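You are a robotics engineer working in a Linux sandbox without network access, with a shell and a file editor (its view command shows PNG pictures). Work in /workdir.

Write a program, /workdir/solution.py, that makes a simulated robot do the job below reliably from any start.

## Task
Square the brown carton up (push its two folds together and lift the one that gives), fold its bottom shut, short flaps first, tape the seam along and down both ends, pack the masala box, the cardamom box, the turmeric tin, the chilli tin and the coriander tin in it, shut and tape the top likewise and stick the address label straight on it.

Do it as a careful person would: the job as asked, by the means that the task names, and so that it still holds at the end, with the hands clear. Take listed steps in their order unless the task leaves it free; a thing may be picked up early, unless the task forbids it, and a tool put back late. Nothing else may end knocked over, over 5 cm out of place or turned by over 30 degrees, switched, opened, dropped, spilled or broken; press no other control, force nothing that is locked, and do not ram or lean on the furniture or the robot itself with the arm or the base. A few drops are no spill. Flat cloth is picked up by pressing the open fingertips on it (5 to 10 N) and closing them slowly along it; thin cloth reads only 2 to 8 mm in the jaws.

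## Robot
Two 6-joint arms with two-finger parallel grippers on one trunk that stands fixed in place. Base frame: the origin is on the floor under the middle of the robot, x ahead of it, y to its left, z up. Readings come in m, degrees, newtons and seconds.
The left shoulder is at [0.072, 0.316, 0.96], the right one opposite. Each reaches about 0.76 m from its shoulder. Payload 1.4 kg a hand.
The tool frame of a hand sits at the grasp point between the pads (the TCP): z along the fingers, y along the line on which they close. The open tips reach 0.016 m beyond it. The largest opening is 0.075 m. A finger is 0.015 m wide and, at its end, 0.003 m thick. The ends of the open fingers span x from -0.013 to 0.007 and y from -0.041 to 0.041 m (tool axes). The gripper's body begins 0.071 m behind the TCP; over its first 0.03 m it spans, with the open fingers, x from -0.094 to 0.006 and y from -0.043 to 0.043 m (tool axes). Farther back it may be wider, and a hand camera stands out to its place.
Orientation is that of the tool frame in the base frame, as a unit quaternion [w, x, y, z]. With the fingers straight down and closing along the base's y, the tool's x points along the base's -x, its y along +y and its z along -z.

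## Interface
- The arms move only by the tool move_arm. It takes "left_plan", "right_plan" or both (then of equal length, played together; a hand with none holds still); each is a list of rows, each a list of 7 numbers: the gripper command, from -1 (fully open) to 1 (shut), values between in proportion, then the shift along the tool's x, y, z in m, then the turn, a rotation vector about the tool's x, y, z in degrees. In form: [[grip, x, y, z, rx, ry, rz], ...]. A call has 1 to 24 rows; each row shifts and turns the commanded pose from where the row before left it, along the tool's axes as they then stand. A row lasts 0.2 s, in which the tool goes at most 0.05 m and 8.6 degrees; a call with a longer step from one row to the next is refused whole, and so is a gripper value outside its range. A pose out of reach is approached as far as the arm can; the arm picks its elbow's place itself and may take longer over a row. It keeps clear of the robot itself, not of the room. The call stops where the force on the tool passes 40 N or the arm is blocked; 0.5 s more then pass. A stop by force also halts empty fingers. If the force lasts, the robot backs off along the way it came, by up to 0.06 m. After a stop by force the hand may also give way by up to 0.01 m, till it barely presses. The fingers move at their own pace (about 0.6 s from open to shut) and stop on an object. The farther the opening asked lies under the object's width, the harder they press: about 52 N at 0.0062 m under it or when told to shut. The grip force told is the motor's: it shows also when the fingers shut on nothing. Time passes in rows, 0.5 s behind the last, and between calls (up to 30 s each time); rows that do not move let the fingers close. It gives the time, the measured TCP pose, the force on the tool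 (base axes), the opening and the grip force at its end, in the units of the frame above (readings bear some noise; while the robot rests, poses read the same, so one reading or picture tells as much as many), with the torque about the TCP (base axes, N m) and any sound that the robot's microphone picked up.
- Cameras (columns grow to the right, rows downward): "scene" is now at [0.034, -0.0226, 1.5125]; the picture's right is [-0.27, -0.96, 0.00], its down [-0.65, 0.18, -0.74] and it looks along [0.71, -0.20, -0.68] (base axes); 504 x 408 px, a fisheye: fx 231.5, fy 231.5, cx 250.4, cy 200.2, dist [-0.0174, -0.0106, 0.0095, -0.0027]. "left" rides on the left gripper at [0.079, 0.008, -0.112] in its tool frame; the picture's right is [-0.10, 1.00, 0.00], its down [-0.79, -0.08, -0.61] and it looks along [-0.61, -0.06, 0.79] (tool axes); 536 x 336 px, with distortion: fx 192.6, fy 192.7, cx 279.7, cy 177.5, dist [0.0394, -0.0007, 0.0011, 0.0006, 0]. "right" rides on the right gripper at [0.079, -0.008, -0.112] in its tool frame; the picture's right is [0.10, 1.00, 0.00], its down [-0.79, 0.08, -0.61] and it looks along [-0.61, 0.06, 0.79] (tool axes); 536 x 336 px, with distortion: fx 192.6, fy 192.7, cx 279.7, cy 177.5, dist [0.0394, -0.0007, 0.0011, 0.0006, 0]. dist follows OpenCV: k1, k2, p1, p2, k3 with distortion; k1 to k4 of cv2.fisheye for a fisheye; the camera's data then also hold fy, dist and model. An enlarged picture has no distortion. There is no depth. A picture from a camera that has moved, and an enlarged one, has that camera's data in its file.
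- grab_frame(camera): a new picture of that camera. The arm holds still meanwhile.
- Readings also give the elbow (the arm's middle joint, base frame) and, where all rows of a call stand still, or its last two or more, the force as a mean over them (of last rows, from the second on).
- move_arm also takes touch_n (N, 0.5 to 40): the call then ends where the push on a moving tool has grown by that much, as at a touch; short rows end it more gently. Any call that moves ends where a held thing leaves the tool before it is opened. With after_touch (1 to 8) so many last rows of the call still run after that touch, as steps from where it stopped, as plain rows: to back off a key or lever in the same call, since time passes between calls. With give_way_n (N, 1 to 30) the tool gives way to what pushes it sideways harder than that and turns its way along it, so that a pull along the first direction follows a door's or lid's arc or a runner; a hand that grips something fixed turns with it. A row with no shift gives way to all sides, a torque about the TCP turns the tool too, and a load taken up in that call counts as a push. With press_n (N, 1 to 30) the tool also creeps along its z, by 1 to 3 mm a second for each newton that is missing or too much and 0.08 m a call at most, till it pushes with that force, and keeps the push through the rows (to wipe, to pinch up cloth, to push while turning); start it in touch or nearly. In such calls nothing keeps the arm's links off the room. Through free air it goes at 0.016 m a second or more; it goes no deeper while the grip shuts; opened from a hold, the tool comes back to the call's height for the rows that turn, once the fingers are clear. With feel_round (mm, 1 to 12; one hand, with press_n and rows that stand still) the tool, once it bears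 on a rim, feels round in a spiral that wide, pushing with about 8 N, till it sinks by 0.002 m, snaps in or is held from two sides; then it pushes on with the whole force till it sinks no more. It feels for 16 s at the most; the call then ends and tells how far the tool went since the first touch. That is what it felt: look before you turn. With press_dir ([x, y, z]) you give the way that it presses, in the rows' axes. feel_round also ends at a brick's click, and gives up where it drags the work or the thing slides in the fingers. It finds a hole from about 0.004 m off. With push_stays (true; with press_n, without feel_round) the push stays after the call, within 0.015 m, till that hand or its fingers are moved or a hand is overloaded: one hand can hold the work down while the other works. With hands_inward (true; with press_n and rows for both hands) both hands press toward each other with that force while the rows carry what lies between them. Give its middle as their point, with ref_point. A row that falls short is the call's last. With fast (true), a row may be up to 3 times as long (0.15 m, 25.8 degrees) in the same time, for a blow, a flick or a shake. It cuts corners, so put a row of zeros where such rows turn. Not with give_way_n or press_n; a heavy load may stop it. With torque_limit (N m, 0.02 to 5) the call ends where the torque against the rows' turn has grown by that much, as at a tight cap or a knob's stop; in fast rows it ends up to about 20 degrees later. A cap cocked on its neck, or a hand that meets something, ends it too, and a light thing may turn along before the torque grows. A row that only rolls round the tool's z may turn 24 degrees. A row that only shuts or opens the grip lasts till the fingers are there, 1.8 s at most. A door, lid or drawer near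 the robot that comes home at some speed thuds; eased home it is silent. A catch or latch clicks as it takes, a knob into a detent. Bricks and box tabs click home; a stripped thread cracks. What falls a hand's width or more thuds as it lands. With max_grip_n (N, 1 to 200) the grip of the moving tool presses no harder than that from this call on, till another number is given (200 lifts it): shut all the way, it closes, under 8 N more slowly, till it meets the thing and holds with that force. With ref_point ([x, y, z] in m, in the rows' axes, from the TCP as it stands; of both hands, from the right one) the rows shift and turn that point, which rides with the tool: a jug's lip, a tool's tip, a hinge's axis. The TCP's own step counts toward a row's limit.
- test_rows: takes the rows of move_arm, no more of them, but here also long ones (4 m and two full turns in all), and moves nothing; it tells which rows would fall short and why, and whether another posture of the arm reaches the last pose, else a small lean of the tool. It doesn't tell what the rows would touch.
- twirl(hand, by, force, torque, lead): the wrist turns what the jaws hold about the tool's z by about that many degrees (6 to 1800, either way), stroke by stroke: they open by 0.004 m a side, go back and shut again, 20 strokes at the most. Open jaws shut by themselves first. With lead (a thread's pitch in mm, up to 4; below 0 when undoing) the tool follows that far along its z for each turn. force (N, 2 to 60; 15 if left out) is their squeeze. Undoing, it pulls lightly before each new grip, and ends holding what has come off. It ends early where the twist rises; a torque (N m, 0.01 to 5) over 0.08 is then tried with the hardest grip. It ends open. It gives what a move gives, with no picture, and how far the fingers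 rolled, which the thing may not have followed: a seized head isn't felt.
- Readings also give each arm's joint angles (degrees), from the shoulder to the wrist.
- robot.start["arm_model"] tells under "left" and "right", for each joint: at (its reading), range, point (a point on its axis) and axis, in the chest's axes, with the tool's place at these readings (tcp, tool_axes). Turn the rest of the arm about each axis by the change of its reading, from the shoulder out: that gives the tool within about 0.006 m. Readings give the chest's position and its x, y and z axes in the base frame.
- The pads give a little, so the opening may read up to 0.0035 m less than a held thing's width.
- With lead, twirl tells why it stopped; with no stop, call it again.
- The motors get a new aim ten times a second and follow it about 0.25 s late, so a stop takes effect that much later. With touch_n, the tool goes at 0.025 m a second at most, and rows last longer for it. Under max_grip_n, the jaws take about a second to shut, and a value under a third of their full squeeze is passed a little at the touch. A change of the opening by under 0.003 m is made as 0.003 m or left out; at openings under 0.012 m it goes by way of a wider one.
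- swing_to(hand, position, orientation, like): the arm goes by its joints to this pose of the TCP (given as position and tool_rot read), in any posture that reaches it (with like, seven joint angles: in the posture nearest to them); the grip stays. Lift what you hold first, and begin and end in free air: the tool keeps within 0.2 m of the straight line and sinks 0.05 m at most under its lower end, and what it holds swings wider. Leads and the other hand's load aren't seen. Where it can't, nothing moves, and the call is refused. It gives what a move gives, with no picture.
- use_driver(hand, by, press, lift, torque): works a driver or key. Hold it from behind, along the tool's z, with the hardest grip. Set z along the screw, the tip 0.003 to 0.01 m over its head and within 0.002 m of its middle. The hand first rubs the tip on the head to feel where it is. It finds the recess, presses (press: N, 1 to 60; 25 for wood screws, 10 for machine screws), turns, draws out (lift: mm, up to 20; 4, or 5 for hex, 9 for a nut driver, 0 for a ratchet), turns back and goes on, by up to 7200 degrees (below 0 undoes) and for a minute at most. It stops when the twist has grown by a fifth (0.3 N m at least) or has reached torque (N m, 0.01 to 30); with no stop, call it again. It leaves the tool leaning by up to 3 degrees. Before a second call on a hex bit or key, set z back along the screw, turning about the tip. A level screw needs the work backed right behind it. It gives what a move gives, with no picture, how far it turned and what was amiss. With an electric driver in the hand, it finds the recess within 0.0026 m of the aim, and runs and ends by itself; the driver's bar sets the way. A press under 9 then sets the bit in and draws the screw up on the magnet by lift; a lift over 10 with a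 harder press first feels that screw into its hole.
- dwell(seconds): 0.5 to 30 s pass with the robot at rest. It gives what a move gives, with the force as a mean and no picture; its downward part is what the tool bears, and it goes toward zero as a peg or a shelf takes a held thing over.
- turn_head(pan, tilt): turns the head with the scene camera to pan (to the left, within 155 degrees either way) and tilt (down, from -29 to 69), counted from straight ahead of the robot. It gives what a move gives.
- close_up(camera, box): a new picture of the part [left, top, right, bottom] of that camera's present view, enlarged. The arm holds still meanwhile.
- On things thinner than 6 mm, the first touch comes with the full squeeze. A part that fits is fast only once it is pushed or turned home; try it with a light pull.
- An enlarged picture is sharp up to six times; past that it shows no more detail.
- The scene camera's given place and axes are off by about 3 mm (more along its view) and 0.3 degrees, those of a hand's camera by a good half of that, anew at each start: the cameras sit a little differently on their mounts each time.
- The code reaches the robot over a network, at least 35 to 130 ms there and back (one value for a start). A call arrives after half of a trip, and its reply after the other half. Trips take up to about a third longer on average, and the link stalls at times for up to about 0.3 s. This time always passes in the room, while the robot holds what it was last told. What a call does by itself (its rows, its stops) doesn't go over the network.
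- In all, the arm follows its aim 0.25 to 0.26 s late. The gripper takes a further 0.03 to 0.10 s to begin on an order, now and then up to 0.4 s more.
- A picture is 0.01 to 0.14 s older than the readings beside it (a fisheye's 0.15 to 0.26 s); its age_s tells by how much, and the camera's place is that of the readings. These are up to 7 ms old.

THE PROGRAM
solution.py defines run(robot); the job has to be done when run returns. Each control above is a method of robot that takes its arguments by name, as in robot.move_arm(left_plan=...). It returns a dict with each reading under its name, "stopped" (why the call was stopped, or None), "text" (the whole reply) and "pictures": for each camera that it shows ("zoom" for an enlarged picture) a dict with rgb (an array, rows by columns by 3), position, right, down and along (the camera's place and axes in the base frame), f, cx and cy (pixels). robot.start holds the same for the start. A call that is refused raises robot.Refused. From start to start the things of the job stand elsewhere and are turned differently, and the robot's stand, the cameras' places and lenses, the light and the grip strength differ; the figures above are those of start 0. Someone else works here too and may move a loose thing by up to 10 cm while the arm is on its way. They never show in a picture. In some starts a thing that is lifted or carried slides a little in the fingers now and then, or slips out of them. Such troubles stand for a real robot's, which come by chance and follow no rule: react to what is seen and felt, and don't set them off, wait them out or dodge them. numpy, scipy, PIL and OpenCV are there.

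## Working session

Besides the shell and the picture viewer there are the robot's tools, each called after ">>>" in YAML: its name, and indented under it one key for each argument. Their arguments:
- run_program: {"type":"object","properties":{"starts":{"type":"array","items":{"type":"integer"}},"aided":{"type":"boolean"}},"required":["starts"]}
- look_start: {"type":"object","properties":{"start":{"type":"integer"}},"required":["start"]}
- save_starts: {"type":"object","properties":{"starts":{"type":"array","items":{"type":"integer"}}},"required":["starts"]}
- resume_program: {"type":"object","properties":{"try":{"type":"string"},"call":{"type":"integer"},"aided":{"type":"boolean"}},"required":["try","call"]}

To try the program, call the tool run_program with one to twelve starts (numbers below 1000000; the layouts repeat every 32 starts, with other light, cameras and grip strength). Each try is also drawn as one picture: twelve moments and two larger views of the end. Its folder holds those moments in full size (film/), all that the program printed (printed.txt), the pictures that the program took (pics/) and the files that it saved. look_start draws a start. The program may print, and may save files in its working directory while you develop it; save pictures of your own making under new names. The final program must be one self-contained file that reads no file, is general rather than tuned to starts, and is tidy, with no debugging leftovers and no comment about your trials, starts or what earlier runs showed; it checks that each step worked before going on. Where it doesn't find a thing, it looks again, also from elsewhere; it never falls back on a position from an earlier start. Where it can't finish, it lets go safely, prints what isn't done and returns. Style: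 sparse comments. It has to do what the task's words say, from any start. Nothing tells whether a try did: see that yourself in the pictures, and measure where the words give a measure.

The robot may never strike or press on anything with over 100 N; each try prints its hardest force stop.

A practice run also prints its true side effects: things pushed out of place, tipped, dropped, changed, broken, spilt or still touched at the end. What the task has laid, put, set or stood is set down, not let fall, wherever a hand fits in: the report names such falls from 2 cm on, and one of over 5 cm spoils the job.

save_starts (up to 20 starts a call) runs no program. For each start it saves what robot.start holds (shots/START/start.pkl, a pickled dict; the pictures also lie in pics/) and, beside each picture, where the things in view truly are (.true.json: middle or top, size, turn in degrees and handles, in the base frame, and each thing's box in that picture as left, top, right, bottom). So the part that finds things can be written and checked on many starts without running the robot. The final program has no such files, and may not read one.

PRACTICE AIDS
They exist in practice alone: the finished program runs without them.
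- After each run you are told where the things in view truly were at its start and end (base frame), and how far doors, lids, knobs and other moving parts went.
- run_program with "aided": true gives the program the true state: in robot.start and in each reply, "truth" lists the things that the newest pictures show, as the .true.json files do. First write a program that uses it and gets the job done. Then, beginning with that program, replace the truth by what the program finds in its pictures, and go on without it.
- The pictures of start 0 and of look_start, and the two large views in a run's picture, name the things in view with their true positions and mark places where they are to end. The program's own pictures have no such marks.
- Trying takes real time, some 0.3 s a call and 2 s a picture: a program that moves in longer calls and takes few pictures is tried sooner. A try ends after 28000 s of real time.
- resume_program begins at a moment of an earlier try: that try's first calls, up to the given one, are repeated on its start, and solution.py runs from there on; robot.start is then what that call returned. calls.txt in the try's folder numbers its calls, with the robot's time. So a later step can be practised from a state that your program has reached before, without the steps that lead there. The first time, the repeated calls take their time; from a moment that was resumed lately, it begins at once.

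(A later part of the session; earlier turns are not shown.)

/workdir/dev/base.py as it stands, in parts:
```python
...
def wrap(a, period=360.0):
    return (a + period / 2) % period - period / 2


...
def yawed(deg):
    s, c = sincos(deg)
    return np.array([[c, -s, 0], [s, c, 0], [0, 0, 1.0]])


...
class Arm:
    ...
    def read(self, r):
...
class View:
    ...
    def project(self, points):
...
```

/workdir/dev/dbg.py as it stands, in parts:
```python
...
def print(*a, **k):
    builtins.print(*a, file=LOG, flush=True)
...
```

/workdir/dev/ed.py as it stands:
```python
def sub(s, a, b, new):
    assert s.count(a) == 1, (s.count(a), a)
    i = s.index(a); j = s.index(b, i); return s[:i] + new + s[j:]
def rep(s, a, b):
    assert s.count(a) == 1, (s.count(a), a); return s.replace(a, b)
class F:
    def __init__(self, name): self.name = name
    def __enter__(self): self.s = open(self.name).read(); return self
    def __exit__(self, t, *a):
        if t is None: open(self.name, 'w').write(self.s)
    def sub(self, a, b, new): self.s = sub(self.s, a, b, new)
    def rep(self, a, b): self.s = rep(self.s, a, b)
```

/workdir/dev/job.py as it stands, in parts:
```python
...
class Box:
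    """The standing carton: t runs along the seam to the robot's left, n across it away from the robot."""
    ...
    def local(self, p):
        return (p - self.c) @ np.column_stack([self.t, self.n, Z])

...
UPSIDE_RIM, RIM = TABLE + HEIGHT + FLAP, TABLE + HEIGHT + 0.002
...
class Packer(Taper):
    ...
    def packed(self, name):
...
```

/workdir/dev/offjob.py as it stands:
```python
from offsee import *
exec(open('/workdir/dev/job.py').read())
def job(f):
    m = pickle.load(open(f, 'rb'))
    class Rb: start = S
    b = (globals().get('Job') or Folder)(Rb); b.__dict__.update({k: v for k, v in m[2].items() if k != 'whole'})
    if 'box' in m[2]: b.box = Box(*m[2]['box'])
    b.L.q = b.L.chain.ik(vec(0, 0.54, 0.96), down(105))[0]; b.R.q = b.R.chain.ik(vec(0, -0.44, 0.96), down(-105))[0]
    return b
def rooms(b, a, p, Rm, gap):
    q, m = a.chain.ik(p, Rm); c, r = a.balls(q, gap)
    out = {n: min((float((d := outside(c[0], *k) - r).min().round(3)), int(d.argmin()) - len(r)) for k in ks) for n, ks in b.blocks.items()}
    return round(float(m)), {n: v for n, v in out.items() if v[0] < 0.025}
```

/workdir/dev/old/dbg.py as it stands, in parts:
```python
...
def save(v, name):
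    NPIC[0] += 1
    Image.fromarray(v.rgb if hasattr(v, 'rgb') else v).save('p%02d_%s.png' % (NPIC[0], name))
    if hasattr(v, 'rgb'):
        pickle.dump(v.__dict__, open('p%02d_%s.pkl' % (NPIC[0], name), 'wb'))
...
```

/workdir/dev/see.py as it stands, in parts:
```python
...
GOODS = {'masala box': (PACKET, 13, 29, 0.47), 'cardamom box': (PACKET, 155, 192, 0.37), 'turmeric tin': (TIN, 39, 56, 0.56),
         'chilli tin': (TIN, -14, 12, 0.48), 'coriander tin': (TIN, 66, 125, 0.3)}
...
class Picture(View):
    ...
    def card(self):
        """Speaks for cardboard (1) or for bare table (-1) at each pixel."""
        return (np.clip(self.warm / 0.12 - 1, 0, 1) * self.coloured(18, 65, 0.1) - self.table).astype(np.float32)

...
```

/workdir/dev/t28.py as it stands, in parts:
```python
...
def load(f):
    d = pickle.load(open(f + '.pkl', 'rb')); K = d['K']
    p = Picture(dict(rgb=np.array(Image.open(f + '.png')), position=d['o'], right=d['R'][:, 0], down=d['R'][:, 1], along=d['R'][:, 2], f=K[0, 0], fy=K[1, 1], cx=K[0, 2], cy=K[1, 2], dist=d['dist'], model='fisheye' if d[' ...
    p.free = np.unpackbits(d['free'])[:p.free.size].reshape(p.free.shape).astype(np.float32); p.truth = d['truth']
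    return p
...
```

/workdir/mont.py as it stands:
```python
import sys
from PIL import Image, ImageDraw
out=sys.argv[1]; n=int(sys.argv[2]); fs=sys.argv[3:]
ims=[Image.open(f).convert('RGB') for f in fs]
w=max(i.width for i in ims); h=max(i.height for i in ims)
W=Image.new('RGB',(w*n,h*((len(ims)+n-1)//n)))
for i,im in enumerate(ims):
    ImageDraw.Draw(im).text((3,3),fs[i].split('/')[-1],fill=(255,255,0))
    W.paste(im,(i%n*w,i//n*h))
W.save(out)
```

```bash
cd /workdir; ./sm2 152 | grep "240\|238" | cut -c1-1800
```

```text
## 152_start238 =park_gun@112; [t=279.0] right hand out of reach, : row 3 (row 3: joint 4 at its end (1 is at the shoulder); short by 0.011 m and 0.0 degre; UPSET raise_tube right hand out of reach,; =shut_bottom@235; AGAIN the seam is not taped; =spread_flaps@473; UPSET pack_one HACK drop masala box; AGAIN the masala box is not in its place in the carton; TIGHT route left [-0.086 -0.087 -0.087] pick; UPSET pack_one 2 (left hand): the held thing left the tool; AGAIN the masala box is not in its place in the carton; TIGHT route left [-0.088 -0.088 -0.087] pick; [t=1179.0] heard: thud; UPSET pack_one HACK drop turmeric tin; AGAIN the turmeric tin is not in its place in the carton; TIGHT route left [-0.085 -0.085 -0.082] pick; AGAIN the turmeric tin is not in its place in the carton; TIGHT route left [-0.084 -0.086 -0.086] pick; =shut_top@702; UPSET lay_tape the tape gun has slid in the fingers; AGAIN the seam is not taped; [t=1577.2] left hand out of reach, : row 2 (row 2: joint 4 at its end (1 is at the shoulder); short by 0.025 m and 3.0 degre; [t=1583.9] right hand out of reach, : row 2 (row 2: the arm would meet the robot's body; short by 0.004 m and 0.0 degrees); UPSET lay_tape 6 (right hand): the held thing left the tool; AGAIN the seam is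 not taped; =stick_label@954
## 152_start240 =shut_bottom@251; UPSET lay_tape the tape does not take; AGAIN the seam is not taped; [t=690.6] right hand out of reach, : row 1 (row 1: the arm would meet the robot's body; short by 0.015 m and 2.0 degrees); UPSET lay_tape the tape does not take; AGAIN the seam is not taped; [t=874.9] right hand out of reach, : row 2 (row 2: the arm would meet the robot's body; short by 0.014 m and 2.0 degrees); =spread_flaps@555; [t=1208.0] heard: thud; UPSET pack_one HACK drop masala box; AGAIN the masala box is not in its place in the carton; TIGHT route left [-0.085 -0.085 -0.085] pick; UPSET pack_one the cardamom box has been moved; AGAIN the cardamom box is not in its place in the carton; UPSET pack_one HACK drop chilli tin; AGAIN the chilli tin is not in its place in the carton; TIGHT route left [-0.082 -0.083 -0.083] pick; =pack@721; UPSET fold_long_over () HACK fold; =shut_top@774; UPSET lay_tape the tape does not take; [t=1768.5] STOP 3 (right hand): force at 49 N; [t=1775.2] STOP 5 (right hand): force at 43 N; [t=1782.7] heard: thud; AGAIN the seam is not taped; UPSET steer_box the right hand has no room beside the robot; UPSET steer_box the right hand has no room beside the robot; UPSET steer_box the right hand has no room beside the robot; UPSET steer_box the right hand has no room beside the robot; UPSET steer_box the right hand has no room beside the robot; UPSET steer_box the right hand has no room beside the robot; FAILED tape_seam2 the carton could not be slid into its place; 
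```

```bash
cd /workdir; ./lg2 152 240 '== shut_bottom' 52 | cut -c1-150; echo ......; ./lg2 152 240 '== shut_top' 34 | cut -c1-150
```

```text
== shut_bottom @251 t=559 cpu=51
fallen [ 0.362 -0.231 287.85 9.25 4.5 0. ] [ 1.27 0.83 -0.57] 8102
gun hover (([1., 0., 0.]), (-0.4))
 gun r t578 344,-204,768 e -2,-1,1 F 1,2,2 gap 21.8
same grip 0.97
roll -60,25 0 at -66,2,29 F -1,0,-3 err 5,-1,-1 true -61,-159,-137 
 [t=589.5] STOP stopped in row 12 (right hand): the force on the tool changed by as much as was asked
touch -1 err 2,1,-3 true -61,-150,-169
roll -60,40 0 at -65,5,42 F 1,0,-8 err 4,0,-2 true -60,-154,-125 
sight 2,-3,-1 1.0 err 4,0,-2 true -60,-154,-125
 pin l t608 367,49,929 e 37,-30,25 F 2,-2,20 gap 74.1
seen box 442,15 155,0,90,90,90,90 err -4,3 0.5 90
raised [0. 0.]
same grip 0.97
roll -150,-28 0 at -153,3,-28 F -8,5,-1 err 7,-1,-7 true -145,7,-34 
roll -150,-40 0 at -155,2,-40 F -8,6,-2 err 9,1,-5 true -144,8,-44 
roll -124,-40 0 9 -1 at -100,3,-38 F -14,3,-1 err -4,-5,-2 true -126,-2,-39 
roll -124,-28 0 9 -1 at -93,0,-29 F -6,0,-6 err -2,-5,-4 true -125,-1,-32 
roll -124,-8 0 1 -1 at -108,0,-7 F 1,0,-6 err 6,-1,-4 true -120,5,-10 
roll -124,22 5 0 -1 at -131,9,30 F -4,4,-3 err 5,-4,-6 true -137,13,24 
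roll -150,-28 0 at -155,-6,-29 F -7,6,-2 err 8,1,-5 true -157,14,-34 
roll -150,-40 0 at -153,-5,-41 F -7,5,-1 err 6,0,-7 true -157,13,-47 
roll -124,-40 0 9 -1 at -99,3,-39 F -14,2,0 err -5,-4,-3 true -127,14,-41 
roll -124,-28 0 9 -1 at -93,1,-29 F -8,-2,-6 err -4,-4,-3 true -128,15,-31 
roll -124,-8 0 1 -1 at -109,2,-5 F -2,2,-5 err 4,-2,-6 true -122,20,-10 
roll -124,22 5 0 -1 at -128,8,31 F -6,4,-2 err 6,-2,-6 true -133,28,25 
roll -150,-28 0 at -151,-7,-29 F -8,5,-2 err 4,-3,-4 true -159,-10,-32 
roll -150,-40 0 at -150,-3,-38 F -4,3,-3 err 6,-2,-4 true -156,-5,-42 
roll -124,-40 0 9 -1 at -97,1,-38 F -13,1,-1 err -4,-6,-2 true -126,-9,-40 
roll -124,-28 0 9 -1 at -92,0,-29 F -9,-1,-5 err -4,-4,-4 true -127,-4,-33 
roll -124,-8 0 1 -1 at -107,-2,-6 F -5,4,-3 err 8,-1,-5 true -119,-3,-10 
roll -124,22 5 0 -1 at -126,8,30 F 0,-1,-7 err 4,-3,-6 true -136,9,25 
UPSET lay_tape the tape does not take
same grip 0.97
same grip 0.97
 laid r t665 348,-204,768 e 2,-1,2 F 0,1,0 gap 21.8
seen box 415,168 99,0,90,90,90,90 err 0,2 0.6 90
raised [0. 0.93]
taped [-0.03 -0.03 -0.02 -0.02 -0.02 -0.01 -0.02] -0.12
AGAIN the seam is not taped
 TIGHT route left [ 0.09 -0.004 -0.004] steer_box
 [t=690.6] right hand out of reach, approached as far as the arm can: row 1 (row 1: the arm would meet the robot's body; short by 0.015 m and 2.0 degr
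 pinch l t704 492,189,906 e 29,2,1 F 15,4,2 
 pinch r t704 332,156,906 e -25,-5,-12 F -15,-8,3 
 T: bc 488,177,869/99/91
 steered l t709 483,86,896 e 25,8,-15 F 12,8,-2 
 steered r t709 391,-60,901 e -24,-31,-22 F -3,-4,2 
 T: bc 495,64,866/139/89
seen box 435,8 152,0,90,90,90,90 err -14,2 3.0 90
seen box 449,7 149,0,90,90,90,90 err 1,1 0.3 90
gun hover (([3., 1., 1.]), (-0.3))
 gun r t742 346,-202,767 e -1,1,0 F -3,-1,2 gap 21.8
......
== shut_top @774 t=1604 cpu=117
 pinch l t1623 482,81,812 e 18,11,-21 F 10,12,1 
 pinch r t1623 396,-66,828 e -17,-9,-4 F -12,-14,3 
 T: bc 487,70/-38
 steered l t1625 477,83,812 e 26,8,-22 F 10,8,-2 
 steered r t1625 397,-69,828 e -15,-4,-5 F -11,-7,0 
 T: bc 483,71/-36
seen box 435,8 152,0,90,90,52,-25 err 1,-1 6.0 90
seen box 437,7 147,0,90,90,52,-20 err 3,-1 0.6 90
 pinch l t1652 472,83,815 e 17,12,-18 F 8,13,2 
 pinch r t1652 391,-68,827 e -17,-14,-18 F -13,-16,6 
 T: bc 478,72/-34
 steered l t1654 473,84,815 e 22,10,-18 F 10,9,0 
 steered r t1654 394,-68,826 e -16,-12,-19 F -12,-11,3 
 T: bc 478,73/-33
seen box 435,8 152,0,90,90,52,-20 err -1,0 3.0 90
seen box 438,7 150,0,90,90,52,-20 err 2,-1 0.5 90
gun hover (([2., 0., 1.]), (0.2))
 [t=1681.7] the right forearm leant on something, up to 36 N: 
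 [t=1681.7] hardest press of base, trunk or arm so far: 36 N
 [t=1683.2] the right forearm leant on something, up to 37 N: 
 [t=1683.2] hardest press of base, trunk or arm so far: 36 N
 gun r t1683 378,-180,777 e 38,23,10 F -4,0,18 gap 21.8
 [t=1684.6] the right forearm leant on something, up to 23 N: 
 [t=1684.6] hardest press of base, trunk or arm so far: 36 N
 [t=1690.3] hardest press of base, trunk or arm so far: 36 N
 [t=1694.1] hardest press of base, trunk or arm so far: 36 N
same grip 0.92
 [t=1695.5] hardest press of base, trunk or arm so far: 36 N
roll -60,25 0 at -64,5,31 F 1,-1,-2 err 4,-3,-19 true -54,-172,-79 
 [t=1698.0] hardest press of base, trunk or arm so far: 36 N
 [t=1698.0] STOP stopped in row 9 (right hand): the force on the tool changed by as much as was asked
touch -19 err 5,0,-19 true -56,-158,-94
 [t=1699.6] hardest press of base, trunk or arm so far: 36 N
```

```bash
cd /workdir/dev; sed -n '/^class Taper/,/def press_on/p' job.py
```

```text
class Taper(Folder):
    """Steers the gun's roller in the seam's plane: s along the seam, h over the top, with the handle leant ahead."""

    def gun_pose(self, s, h, lean, along=0.0, onto=0.0):
        box, (sin, cos) = self.box, sincos(lean)
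        G = np.column_stack([-Z * cos - box.t * sin, Z * sin - box.t * cos, -box.n])
        r = box.at(*(self.shift + (s, 0.0008 * abs(along), h)))
        return self.R.loaded(r + G @ (self.grip[0] - ROLLER), G @ self.grip[1], (along * box.t - onto * Z, r), (5 * Z, r - G @ (0.12, -0.05, 0)))

    def roll(self, *way, step=0.01):
        self.move({self.R: [self.gun_pose(*w) for w in way]}, step=step, turn=4, rest=1, strict=False)
        at = self.box.local(self.on_gun(ROLLER)) - self.shift
        if way[-1][3:4] != (-1.5,) or 'snap' in self.heard: print('roll', mm(way[-1][:2]), *way[-1][2:], 'at', mm(at), 'F', mm(self.box.local(self.box.c + self.R.force) / 1000), gunerr(self), self.last.get('heard', ''))  #D
        self.R.trim = self.R.trim - 0.5 * at[1] * self.box.n
        return at

    def hover(self, s, h, lean):
        at = self.roll((s, h, lean), step=0.015)
        self.R.trim = self.R.trim - (at[0] - s) * self.box.t - 0.6 * (at[2] - h) * Z

    def sight_roller(self):
        """The arm bends, so the roller is not where its readings put it. A touch on the table and a look tell where it is."""
        R, box = self.R, self.box
        self.shift = vec(0, -0.16, TABLE + OVER - box.c[2])
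        self.travel({R: self.gun_pose(-0.06, 0.04, 0)})
        self.check_grip()
        self.roll((-0.06, 0.025, 0))
        self.move({R: [self.gun_pose(-0.06, -0.035, 0)]}, step=0.004, touch_n=7, strict=False)
        high = np.clip(TABLE + OVER - self.on_gun(ROLLER)[2] - 0.002, -0.02, 0.02)
        print('touch', mm([high]), gunerr(self))  #D
        self.roll((-0.06, 0.04, 0))
        read, strip = self.on_gun(ROLLER), self.on_gun(STRIP)
        pic = self.look(read + 0.04 * Z, 60).ignore(self.whole, self.drawings)
        pic.free *= pic.mask([read + CORNERS * 0.085]) > pic.mask(box_shape((*box.c[:2], box.yaw, 0, *self.flaps), box.c[2]))
        tape = 2 * np.clip(pic.warm / 0.1 - 0.5, 0, 1) * pic.coloured(-25, 65, 0) - 1
        off = pic.fit(tape, lambda x: [strip + x], [(a, b, high) for a in (-0.015, 0, 0.015) for b in (-0.015, 0, 0.015)], (0.004, 0.004, 0), 3)
        print('sight', mm(box.local(box.c + off)), round(pic.share(tape, [strip + off]), 2), gunerr(self))  #D
        if pic.share(tape, [strip + off]) < 0.2 or np.linalg.norm(off) > 0.045:
            raise Upset('the roller is not to be seen')
        self.shift = -box.local(box.c + off)

    def check_grip(self):
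        if self.gun_slid():
            raise Upset('the tape gun has slid in the fingers')

    def pin(self, at, R, gap, force, above):
        L, p = self.L, at - 0.014 * R[:, 2]
        self.travel({L: (p + above * Z, R, opening(gap))})
        self.settle(L)
        push = 0.3 * force
        for _ in range(4):
            self.move({L: [L.loaded(p, R, (-push * Z, p))]}, step=0.01, rest=2)
            if L.force[2] > force - 3:
                break
            push += min(0.8 * (force - L.force[2]), 8)
        st(self, 'pin', L)  #D

    def unpin(self, aside):
        self.go(self.L, self.L.p + 0.055 * Z + aside, self.L.R, step=0.015)

    def is_shut(self):
        self.see_box(self.box.c[2], (90, 90, 90, 90))
        raised = flaps_raised(self.picture, (*self.box.c[:2], self.box.yaw), self.box.c[2])
        print('raised', np.round(raised, 2))  #D
        return max(raised) < 0.3

    def hold_shut(self):
        """The open left hand presses both long flaps down."""
        before = vec(*self.box.c[:2], self.box.yaw)
        for aside in (0, -0.009, 0.009):
            self.pin(self.box.at(0.06, aside, 0.006), tool(-Z - 0.6 * self.box.t, self.box.t), 0.075, 24, 0.08)
            shut = self.is_shut()
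            if not self.box_at(before, 0.025, 8):
                raise Upset('the carton has slid away')
            if shut:
                return
            self.unpin(0.03 * Z)
        raise Upset('the long flaps cannot be held down')

    def start_tape(self):
        """Rolls up the far end and over its edge. The tape rips off its roll if it has taken."""
        self.travel({self.R: self.gun_pose(-0.15, 0.02, 0)})
        self.check_grip()
        for aside in (0, 0.011, -0.022):
            self.shift[1] += aside
            self.roll((-0.15, 0.02, 0), (-0.15, -0.028, 0), step=0.015)
            self.hover(-0.15, TAIL, 0)
            self.heard = []
            self.roll((-WALL, TAIL, 0, 9, -1))
            wall = self.roll((-WALL, -0.028, 0, 9, -1))[0]
            self.roll((-WALL, -0.014, 0, 9, -2), (-WALL, -0.008, 0, 1, -1))
            self.roll((-WALL, 0.022, 5, 0, -1))
            if 'rip' in self.heard:
                self.shift[0] += np.clip(wall + WALL - 0.028, 0, 0.02)
                self.heard = []
                return self.land_roller()
        raise Upset('the tape does not take')

    def land_roller(self):
        """Sets the roller on the top right at its edge: the tape tears if the roller skips much of it."""
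        edge = np.interp(self.box.c[2], (RIM, UPSIDE_RIM), (-0.105, -0.111))
        self.hover(edge - 0.009, 0.024, 12)
        for s in edge + vec(0, 0.011, 0.022):
            self.roll((s, 0.022, 12))
            if (high := self.roll((s, OVER, 12, 1, 7))[2] - OVER) > -0.007:
                self.shift[2] += high
                return
            self.roll((-WALL, 0.024, 12))
        raise Upset('the roller does not find the top')

    def press_on(self, s, lean):
```

```bash
cd /workdir; python3 - <<'EOF'
import glob,re
import numpy as np
B=[];T=[];W=[]
for f in sorted(glob.glob('runs/1[345]*_start*/log.txt')):
    L=open(f).read().split('\n')
    for i,l in enumerate(L):
        if l.startswith('== shut_bottom') or l.startswith('== shut_top'):
            m=re.match(r'seen box \S+ (\S+)',L[i-1])
            if m:
                try: v=[int(x) for x in m.group(1).split(',')]
                except: continue
                (B if 'bottom' in l else T).append((v[-2],v[-1],f[5:17]))
        if l.startswith('roll -124,-28 0 9'):
            rip=any('rip' in x for x in L[i-1:i+3])
            pin=[x for x in L[max(0,i-12):i] if 'pin l' in x]
            if pin: W.append((int(l.split('at ')[1].split(',')[0]),rip,int(pin[-1].split()[3].split(',')[2])>900,f[5:17]))
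for n,v in (('bottom',B),('top',T)):
    a=np.array([x[:2] for x in v]); print(n,len(a),np.percentile(a,[0,2,10,50,90,98,100],axis=0).T.round())
    print([x for x in v if not 25<x[1]<75 or not 25<x[0]<75])
for b in (True,False):
    w=[x for x in W if x[2]==b]
    print('bottom' if b else 'top',len(w),np.percentile([x[0] for x in w],[0,10,50,90,100]), 'no rip:',[(x[0],x[3]) for x in w if not x[1]])
    print(sorted([(x[0],x[1]) for x in w])[-16:])
EOF
grep -l "does not take" runs/1[345]*_start*/log.txt; grep -l "leant on" runs/1[345]*_start*/log.txt
```

```text
bottom 81 [[26. 40. 43. 47. 48. 50. 59.]
 [49. 49. 50. 51. 54. 57. 60.]]
[]
top 64 [[ 52.  53.  54.  55.  56.  56.  56.]
 [-25.  39.  40.  42.  44.  45.  46.]]
[(52, -25, '152_start240')]
bottom 96 [-118.  -113.  -108.5 -100.5  -74. ] no rip: [(-92, '148_start142'), (-79, '148_start142'), (-93, '152_start240'), (-74, '152_start240')]
[(-103, True), (-102, True), (-102, True), (-101, True), (-101, True), (-101, True), (-100, True), (-99, True), (-99, True), (-98, True), (-98, True), (-95, True), (-93, False), (-92, False), (-79, False), (-74, False)]
top 61 [-117. -114. -112. -109. -100.] no rip: [(-100, '152_start240')]
[(-111, True), (-111, True), (-111, True), (-111, True), (-110, True), (-110, True), (-110, True), (-110, True), (-110, True), (-109, True), (-108, True), (-106, True), (-105, True), (-105, True), (-105, True), (-100, False)]
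runs/148_start142/log.txt
runs/152_start240/log.txt
runs/152_start240/log.txt
```

```bash
cd /workdir; python3 - <<'EOF'
import glob,re
import numpy as np
W=[]
t=np.array([np.cos(np.radians(152)),np.sin(np.radians(152)),0]); n=np.cross(t,[0,0,1])
v=lambda s:np.array([float(x) for x in s.split(',')])
for f in sorted(glob.glob('runs/1[345]*_start*/log.txt')):
    L=open(f).read().split('\n')
    for i,l in enumerate(L):
        if l.startswith('roll -124,-28 0 9'):
            pin=[x for x in L[max(0,i-9):i] if 'pin l' in x]
            if not pin: continue
            k=pin[-1].split(); p,e,F=v(k[3]),v(k[5]),v(k[7])
            if p[2]<900: continue
            a=L[i-1].split(); 
            W.append((v(l.split('at ')[1].split()[0])[0], v(a[a.index('at')+1])[0], v(a[a.index('F')+1])[0], F@t, F[2], e@t, e[2], ''.join('R' if 'rip' in x else '.' for x in L[i-1:i+3]), f[5:17]))
W.sort(key=lambda w:w[0])
a=np.array([w[:7] for w in W]); print(np.corrcoef(a.T)[0].round(2)); print(a.mean(0).round(1), a.std(0).round(1))
for w in W[:6]+W[-18:]: print(np.round(w[:7]).astype(int), *w[7:])
import collections; print(collections.Counter(w[7] for w in W))
EOF
```

```text
[ 1.    0.98  0.42 -0.4  -0.39 -0.1   0.61]
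[-107.1 -110.1  -13.4    0.3   21.   -35.    20.1] [ 6.7  5.6  1.6  2.8  1.1 13.2  3.7]
[-118 -118  -13    5   23  -13   13] RRR. 133_start117
[-116 -117  -14    3   21  -29   18] RRR. 140_start220
[-115 -116  -14    4   21  -20   14] RRR. 152_start236
[-115 -114  -15    6   22  -21   12] RRR. 152_start240
[-114 -114  -15    3   21  -22   16] RRR. 133_start120
[-114 -116  -14    3   21  -27   18] RRR. 137_start127
[-103 -106  -14   -4   18  -57   25] R.R. 137_start122
[-103 -107  -15   -4   21  -51   25] R.R. 148_start148
[-103 -107   -8   -3   21  -39   22] R.R. 151_start177
[-102 -106  -12    0   20  -37   23] R.R. 140_start141
[-102 -107  -12   -1   22  -40   20] R.R. 151_start176
[-101 -105  -13   -1   21  -38   23] R.R. 148_start173
[-101 -105  -12   -4   20  -49   25] R.R. 150_start155
[-101 -105  -13   -1   21  -43   23] R... 150_start160
[-100 -104  -15   -4   20  -47   25] R.R. 133_start119
[ -99 -104  -13   -3   19  -47   24] R... 133_start113
[ -99 -103  -14   -1   21  -37   21] R... 151_start174
[ -98 -104  -13   -2   21  -42   23] R... 133_start110
[ -98 -101  -12   -1   21  -48   22] ..R. 152_start238
[ -95 -102  -13   -1   20  -42   23] R... 137_start128
[ -93 -100  -14   -3   20  -47   25] .... 152_start240
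[-92 -96 -13  -2  21 -45  23] .... 148_start142
[-79 -85  -8   3  16  11  23] .... 148_start142
[-74 -81 -10   3  23   3  25] .... 152_start240
Counter({'R.R.': 54, 'RRR.': 30, 'R...': 7, '....': 4, '..R.': 1})
```

```bash
cd /workdir; f() { ls runs/152_start$1/p*_$2.png | tail -$3 | head -1; }; python3 mont.py /tmp/m.png 3 $(f 239 see_box 1) $(f 231 see_box 2) $(f 232 see_box 2) $(f 239 pick 2) $(f 231 pick 2) $(f 232 pick 2)
```

```text
(no output)
```

View /tmp/m.png

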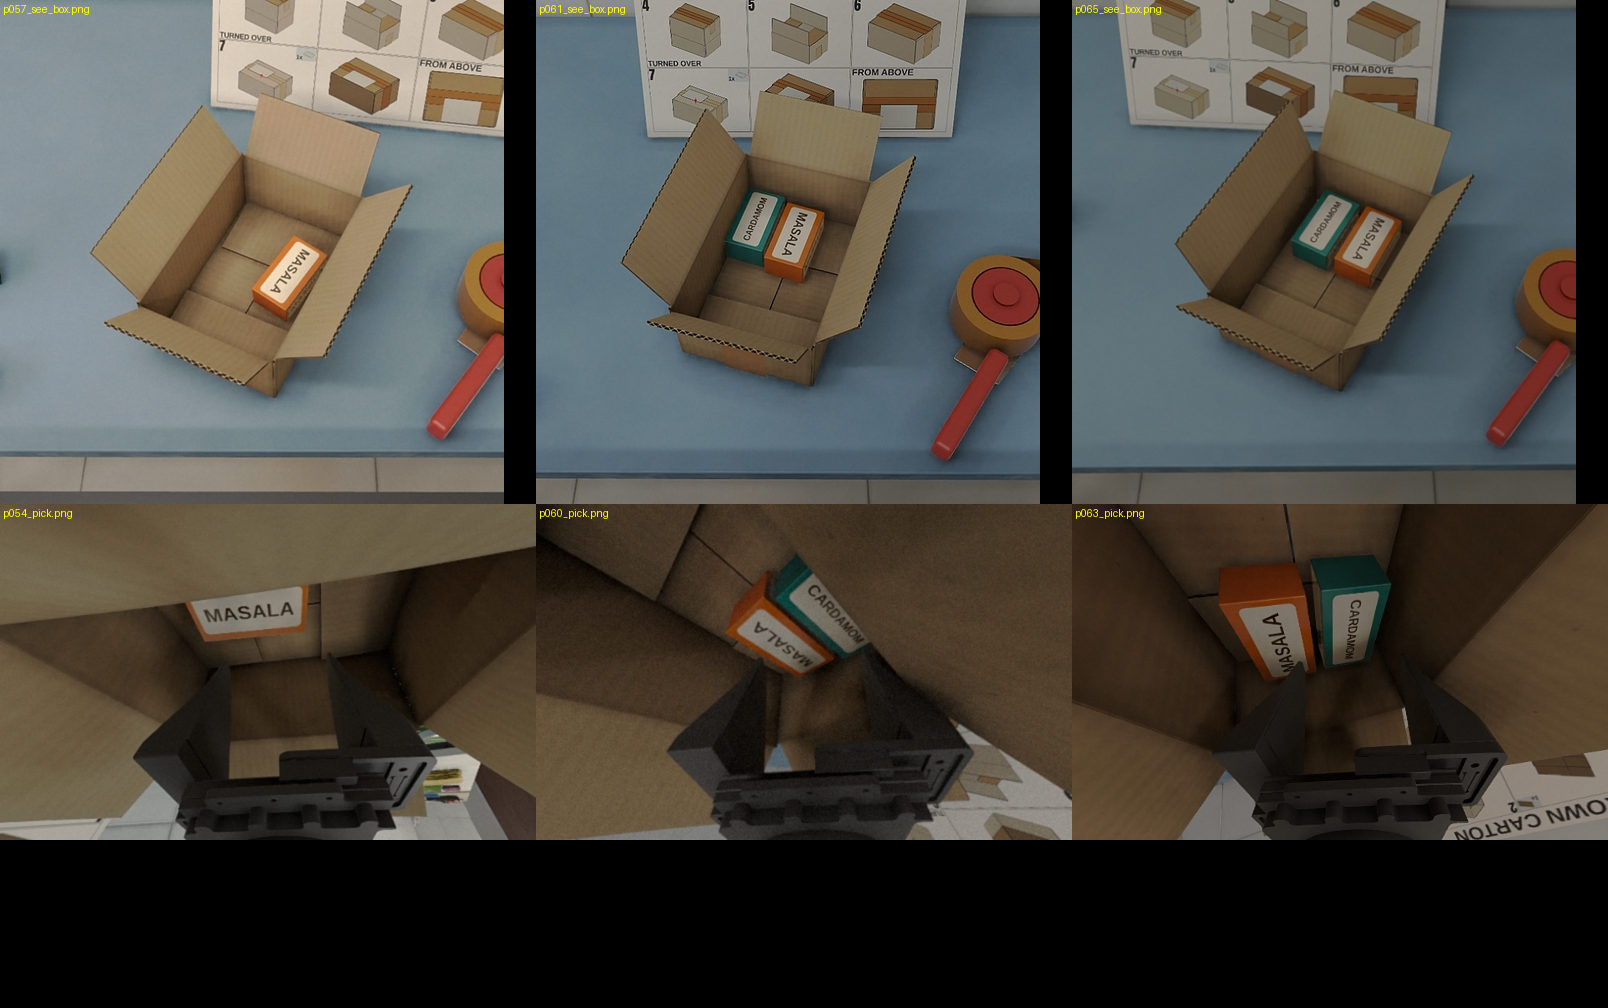

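```bash
cd /workdir/dev; sed -n 1,125p see.py; cat t28.py | head -30
```

```text
LENGTH, WIDTH, HEIGHT, FLAP = 0.22, 0.15, 0.101, 0.076
BLUE = vec(86, 103, 117)
PACKET, TIN = vec(0.085, 0.048, 0.036), vec(0.054, 0.054, 0.041)
GOODS = {'masala box': (PACKET, 13, 29, 0.47), 'cardamom box': (PACKET, 155, 192, 0.37), 'turmeric tin': (TIN, 39, 56, 0.56),
         'chilli tin': (TIN, -14, 12, 0.48), 'coriander tin': (TIN, 66, 125, 0.3)}
LABEL = vec(0.114, 0.076, 0.0)
LABEL_Z = TABLE + 0.075
CORNERS = np.array([[i, j, k] for i in (-0.5, 0.5) for j in (-0.5, 0.5) for k in (-0.5, 0.5)])
RING = np.array([[np.cos(a) / 2, np.sin(a) / 2, k] for a in np.linspace(0, 2 * np.pi, 20, endpoint=False) for k in (-0.5, 0.5)])


def placed(parts, pose, z=TABLE):
    """Point sets of a thing's convex parts, taken from its own frame to the pose x, y, yaw."""
    return [p @ yawed(pose[2]).T + (pose[0], pose[1], z) for p in parts]


def summit(worth, guesses, steps, rounds=5, keep=1):
    """Climbs from the best few guesses, in steps that are halved each round."""
    moves = np.diag(steps)[np.array(steps) > 0]
    moves = [*moves, *(0.7 * (a + s * b) for i, a in enumerate(moves[:4]) for b in moves[:i] for s in (-1, 1))]

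    def climb(best, x, size):
        for _ in range(12):
            before = best
            for d in (s * size * m for m in moves for s in (-1, 1)):
                if (g := worth(x + d)) > best:
                    best, x = g, x + d
            if best == before:
                break
        return best, x

    found = [(worth(g), g) for g in np.array(guesses, float)]
    for k in range(rounds):
        found = [climb(*f, 0.5 ** k) for f in sorted(found, key=lambda f: -f[0])[:max(keep // 4 ** k, 1)]]
    return found[0][1]


class Picture(View):
    """A view whose colours are balanced on the table's blue."""

    def __init__(self, pic, blue=None, mount=np.zeros(6), like=None):
        super().__init__(pic)
        self.o, self.R = self.o + mount[:3], Rot.from_rotvec(mount[3:]).as_matrix() @ self.R
        self.blue = self.table_colour(like) if blue is None else blue
        rgb = (cv2.GaussianBlur(self.rgb, (0, 0), 0.7) * (BLUE / self.blue)).astype(np.float32)
        self.hue, self.sat, self.val = cv2.split(cv2.cvtColor(rgb / 255, cv2.COLOR_RGB2HSV))
        r, g, b = cv2.split(np.log(rgb + 4))
        self.warm = r - b
        tint = np.log(BLUE + 4)
        off = np.hypot(r - b - tint[0] + tint[2], 1.5 * (g - b - tint[1] + tint[2]))
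        self.table = (np.clip(1.9 - off / 0.11, 0, 1) * (self.val > 0.14)).astype(np.float32)
        self.free = np.ones(self.val.shape, np.float32)

    def cover(self, centres, radii):
        """Leaves out of all fits what these balls hide."""
        for c, r in zip(centres, radii):
            if (c - self.o) @ self.R[:, 2] > 0.02:
                rim = self.project(c + 2 * r * (RING[::2] * (1, 1, 0)) @ tool(c - self.o, self.R[:, 1]).T)
                cv2.fillConvexPoly(self.free, np.clip(rim, -5000, 5000).astype(np.int32), 0)

    def ignore(self, other, mask):
        """Leaves out of all fits what the mask marks in another picture from the same place."""
        h, w = self.free.shape
        uv = other.project(self.o + self.rays(np.stack(np.meshgrid(np.arange(0, w, 3), np.arange(0, h, 3)), -1) + 1))
        self.free *= 1 - cv2.resize(cv2.remap(mask.astype(np.float32), uv.astype(np.float32), None, cv2.INTER_LINEAR), (w, h))
        return self

    def table_colour(self, like):
        h, w = self.rgb.shape[:2]
        u = self.project([(x, y, TABLE) for x in np.arange(0.33, 0.86, 0.01) for y in np.arange(-0.58, 0.62, 0.01)
                          if (vec(x, y, TABLE) - self.o) @ self.R[:, 2] > 0.05]).astype(int)
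        u = u[(u >= 0).all(1) & (u < (w, h)).all(1)]
        seen = cv2.blur(self.rgb, (3, 3))[u[:, 1], u[:, 0]] + 1.0
        seen = seen[seen[:, 1] > 0.7 * np.median(seen[:, 1])]
        cold = seen[:, 2] / seen[:, 0]
        blue = np.median(seen[cold > 0.9 * np.percentile(cold, 80)], 0)
        return blue if like is None or np.ptp(np.log(blue / like)) < 0.15 else like

    def coloured(self, low, high, sat):
        return ((self.hue - low) % 360 < high - low) & (self.sat > sat) & (self.val > 0.13)

    def smoothed(self, mask, how, size):
        """The mask, opened or closed by a disc of that size on the table."""
        disc = cv2.getStructuringElement(cv2.MORPH_ELLIPSE, (int(size * self.K[0, 0] / (self.o[2] - TABLE)) | 1,) * 2)
        return cv2.morphologyEx(mask.astype(np.uint8), how, disc) > 0

    def card(self):
        """Speaks for cardboard (1) or for bare table (-1) at each pixel."""
        return (np.clip(self.warm / 0.12 - 1, 0, 1) * self.coloured(18, 65, 0.1) - self.table).astype(np.float32)

    def paint(self, image, part, value):
        cv2.fillConvexPoly(image, cv2.convexHull(np.clip(self.project(part) * 16, -1e5, 1e5).astype(np.int32)), value, shift=4)

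    def mask(self, parts):
        mask = np.zeros(self.rgb.shape[:2], np.uint8)
        for part in parts:
            self.paint(mask, part, 1)
        return mask

    def total(self, score, parts):
        mask = self.mask(parts)
        return cv2.mean(score, mask)[0] * cv2.countNonZero(mask)

    def share(self, score, parts):
        return cv2.mean(score.astype(np.float32), self.mask(parts) & (self.free > 0))[0]

    def fit(self, score, shape, *search):
        """The parameters whose outline takes in the most score."""
        score = score.astype(np.float32) * self.free
        return summit(lambda x: self.total(score, shape(x)), *search)

    def blobs(self, mask, z, join=5):
        """Area in square metres and place of each patch of the mask, if it lies level at height z; the largest first."""
        grown = cv2.dilate(mask.astype(np.uint8), np.ones((join, join), np.uint8))
        count, index = cv2.connectedComponents(grown)
        found = []
        for k in np.flatnonzero(np.bincount(index[mask], minlength=count) > 12):
            uv = np.argwhere((index == k) & mask)[:, ::-1]
            p = self.on_plane(uv.mean(0), z)
            if self.rays(uv.mean(0))[2] < 0:
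                d = p - self.o
                found.append((len(uv) * (d @ self.R[:, 2]) ** 3 / self.K[0, 0] ** 2 / -d[2], p))
        return sorted(found, key=lambda k: -k[0])
from offjob import *
from PIL import Image
def load(f):
    d = pickle.load(open(f + '.pkl', 'rb')); K = d['K']
    p = Picture(dict(rgb=np.array(Image.open(f + '.png')), position=d['o'], right=d['R'][:, 0], down=d['R'][:, 1], along=d['R'][:, 2], f=K[0, 0], fy=K[1, 1], cx=K[0, 2], cy=K[1, 2], dist=d['dist'], model='fisheye' if d['fisheye'] else 'pin'), d['blue'])
    p.free = np.unpackbits(d['free'])[:p.free.size].reshape(p.free.shape).astype(np.float32); p.truth = d['truth']
    return p
if __name__ == '__main__':
  ims = []
  for f in sorted(glob.glob('/workdir/runs/068*/p*_see_box.png')):
    whole = load(f.rsplit('/', 1)[0] + '/p001_stages'); pic = load(f[:-4])
    x, low, high = find_table(whole)[3]
    m = whole.mask([CORNERS * (0.12, high - low, 0.3) + (x + 0.06, (low + high) / 2, TABLE + 0.15)]) & (whole.card() > 0.1)
    m[whole.on_plane(np.stack(np.meshgrid(np.arange(504), np.arange(408)), -1), TABLE)[..., 0] < x] = 0
    pic.ignore(whole, cv2.dilate(m, np.ones((3, 3), np.uint8)))
    t0 = time.time(); pose = find_box(pic, vec(*BENCH), UPSIDE_RIM, (0, 0, 0, 0)); print(f, pose, time.time() - t0)
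    im = (pic.rgb * (0.5 + 0.5 * pic.free[..., None])).astype(np.uint8)
    if pose is not None: draw(im, pic, box_shape(pose, UPSIDE_RIM))
    ims.append(im)
  Image.fromarray(np.hstack(ims)).save('/tmp/a.png')
```

```bash
cd /workdir/dev; nproc; cat > t100.py <<'EOF'
from t28 import *
import multiprocessing as mp
def cases():
    out = []
    for f in sorted(glob.glob('/workdir/runs/15[012]_*/p0[4-9]*_see_box.pkl')):
        T = {t['name']: t for t in pickle.load(open(f, 'rb'))['truth'] or []}
        b = T.get('brown carton inside')
        if not b or not any(t.get('now', 0) < -25 and 'left top' in n for n, t in T.items()): continue
        yaw = min((b['yaw'], b['yaw'] + 180), key=lambda a: abs(wrap(a - 150)))
        box = Box(*b['top'][:2], yaw, RIM)
        ins = {n: T[n] for n in GOODS if n in T and (np.abs(box.local(np.array(T[n]['centre']))[:2]) < (0.11, 0.075)).all()}
        if ins: out.append((f[:-4], (*box.c[:2], yaw), ins))
    return out
if __name__ == '__main__':
    C = cases(); pickle.dump(C, open('/tmp/packed.pkl', 'wb')); print(len(C))
    ims = []
    for f, box, ins in C[::len(C) // 12][:12]:
        pic = load(f); row = []
        for n in ('masala box', 'cardamom box'):
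            t = ins.get(n)
            if not t: row.append(np.zeros((140, 220, 3), np.uint8)); continue
            g = np.stack([*np.meshgrid(np.arange(-110, 110) / 2000, np.arange(-70, 70) / 2000), np.full((140, 220), 0.018)], -1) @ yawed(t['yaw']).T + t['centre']
            uv = pic.project(g).astype(np.float32)
            row.append(cv2.remap(pic.rgb, uv, None, cv2.INTER_LINEAR))
            s = cv2.remap(pic.sat, uv, None, 1)[50:90, 50:170]; v = cv2.remap(pic.val, uv, None, 1)[50:90, 50:170]
            print(n[:4], np.percentile(s, [10, 50, 90]).round(2), np.percentile(v, [10, 50, 90]).round(2), end=' ')
        print(np.percentile(pic.sat[pic.card() > 0.5], [2, 50]).round(2)); ims.append(np.vstack(row))
    Image.fromarray(np.vstack([np.hstack(ims[:6]), np.hstack(ims[6:])])).save('/tmp/m.png')
EOF
python3 t100.py
```

```text
2
0Traceback (most recent call last):
  File "/workdir/dev/t100.py", line 17, in <module>
    for f, box, ins in C[::len(C) // 12][:12]:
                       ~^^^^^^^^^^^^^^^^
ValueError: slice step cannot be zero
```

View /tmp/m.png

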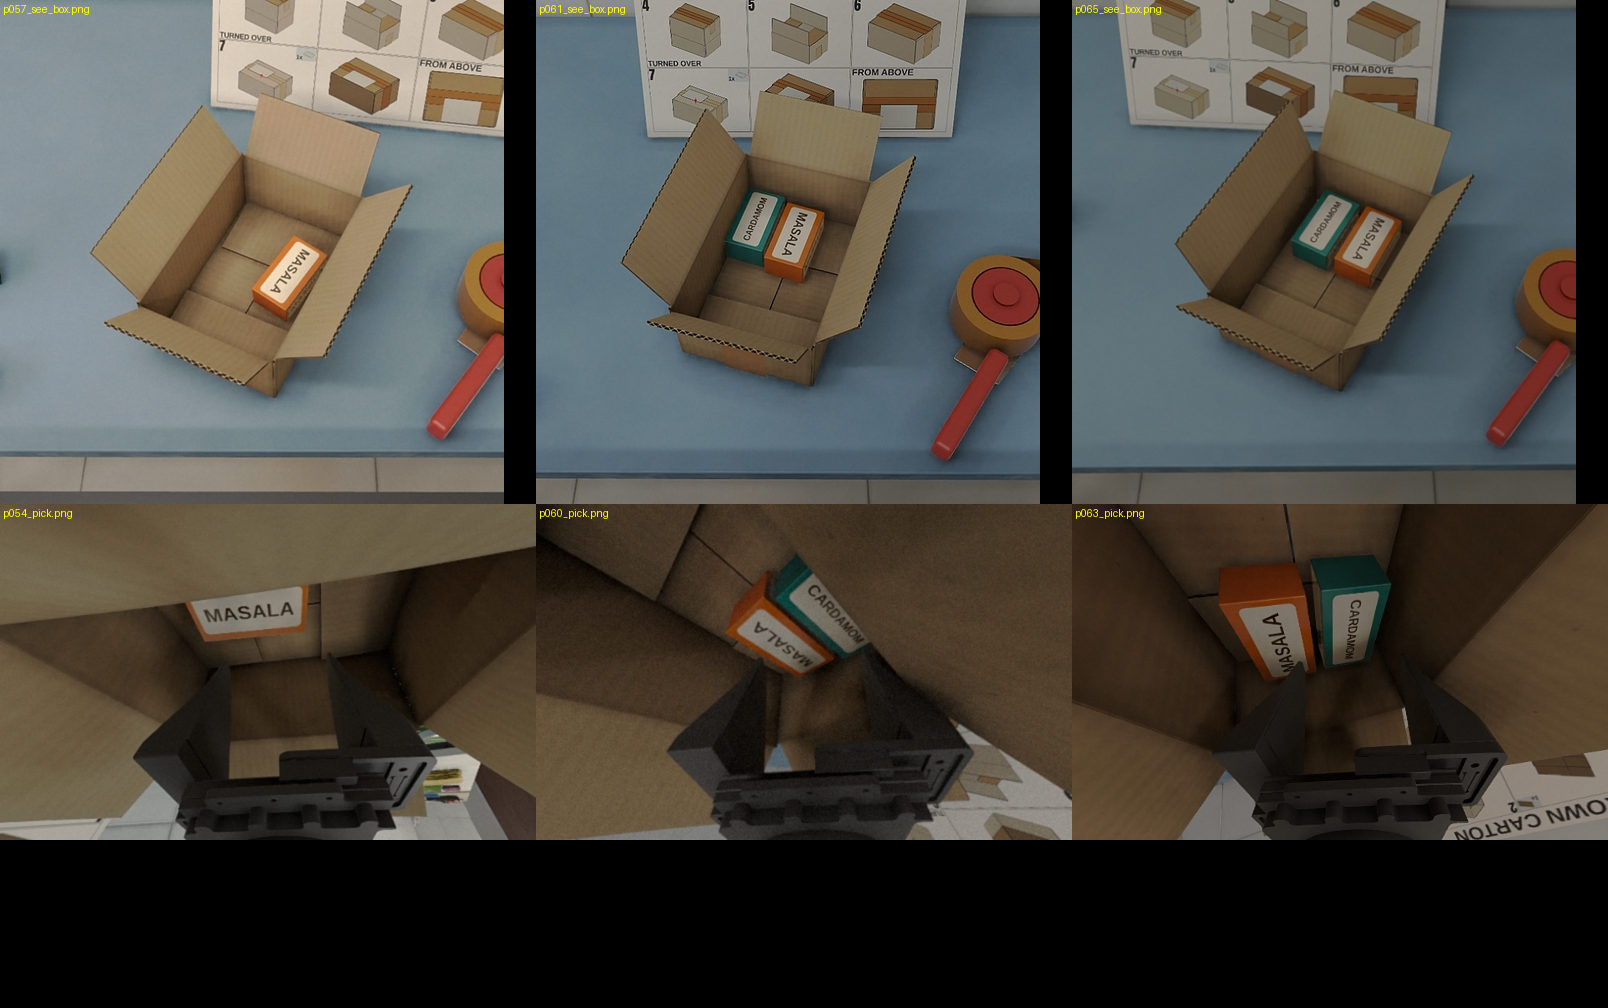

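```bash
cd /workdir/dev; python3 -c "
import pickle
for t in pickle.load(open('/workdir/runs/152_start232/p065_see_box.pkl','rb'))['truth']: print(t['name'], [k for k in t if k not in ('name','box','size')], t.get('now'))
"
```

```text
brown carton ['centre', 'yaw', 'tilt', 'foot_top_z'] None
masala box ['centre', 'yaw', 'tilt', 'foot_top_z'] None
brown carton inside ['top', 'yaw'] None
cardamom box ['centre', 'yaw', 'tilt', 'foot_top_z'] None
turmeric tin ['centre', 'yaw', 'tilt', 'foot_top_z'] None
chilli tin ['centre', 'yaw', 'tilt', 'foot_top_z'] None
coriander tin ['centre', 'yaw', 'tilt', 'foot_top_z'] None
address label ['centre', 'yaw', 'tilt', 'foot_top_z'] None
label feeder ['centre', 'yaw', 'tilt', 'foot_top_z'] None
```

```bash
cd /workdir/dev; python3 - <<'EOF'
from ed import *
with F('t100.py') as f:
    f.rep("""        if not b or not any(t.get('now', 0) < -25 and 'left top' in n for n, t in T.items()): continue
""", """        k = int(f.rsplit('/p', 1)[1][:3]); prev = glob.glob(f.rsplit('/', 1)[0] + '/p%03d_*.pkl' % (k - 1))[0]
        if not b or not ('sight_held' in prev or 'pick' in prev): continue
""")
EOF
python3 t100.py && echo done
```

```text
202
masa [0.1  0.12 0.21] [0.36 0.51 0.57] [0.18 0.41]
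masa [0.09 0.11 0.21] [0.36 0.53 0.59] [0.22 0.34]
masa [0.14 0.16 0.26] [0.36 0.55 0.62] [0.19 0.42]
masa [0.09 0.11 0.17] [0.37 0.52 0.57] [0.23 0.36]
masa [0.12 0.14 0.3 ] [0.33 0.55 0.61] card [0.11 0.13 0.24] [0.38 0.54 0.59] [0.19 0.42]
masa [0.12 0.13 0.25] [0.34 0.56 0.62] card [0.11 0.12 0.2 ] [0.37 0.54 0.59] [0.22 0.36]
masa [0.11 0.14 0.29] [0.33 0.55 0.62] card [0.11 0.13 0.25] [0.38 0.57 0.61] [0.18 0.45]
masa [0.12 0.14 0.21] [0.38 0.54 0.6 ] card [0.11 0.13 0.19] [0.41 0.54 0.58] [0.21 0.42]
masa [0.12 0.14 0.26] [0.33 0.54 0.6 ] card [0.13 0.14 0.22] [0.39 0.58 0.6 ] [0.21 0.41]
masa [0.14 0.16 0.23] [0.35 0.53 0.58] card [0.14 0.15 0.21] [0.38 0.53 0.58] [0.2  0.42]
masa [0.12 0.12 0.2 ] [0.39 0.59 0.63] [0.22 0.36]
masa [0.12 0.15 0.19] [0.35 0.53 0.6 ] card [0.13 0.14 0.18] [0.4  0.55 0.6 ] [0.23 0.38]
done
```

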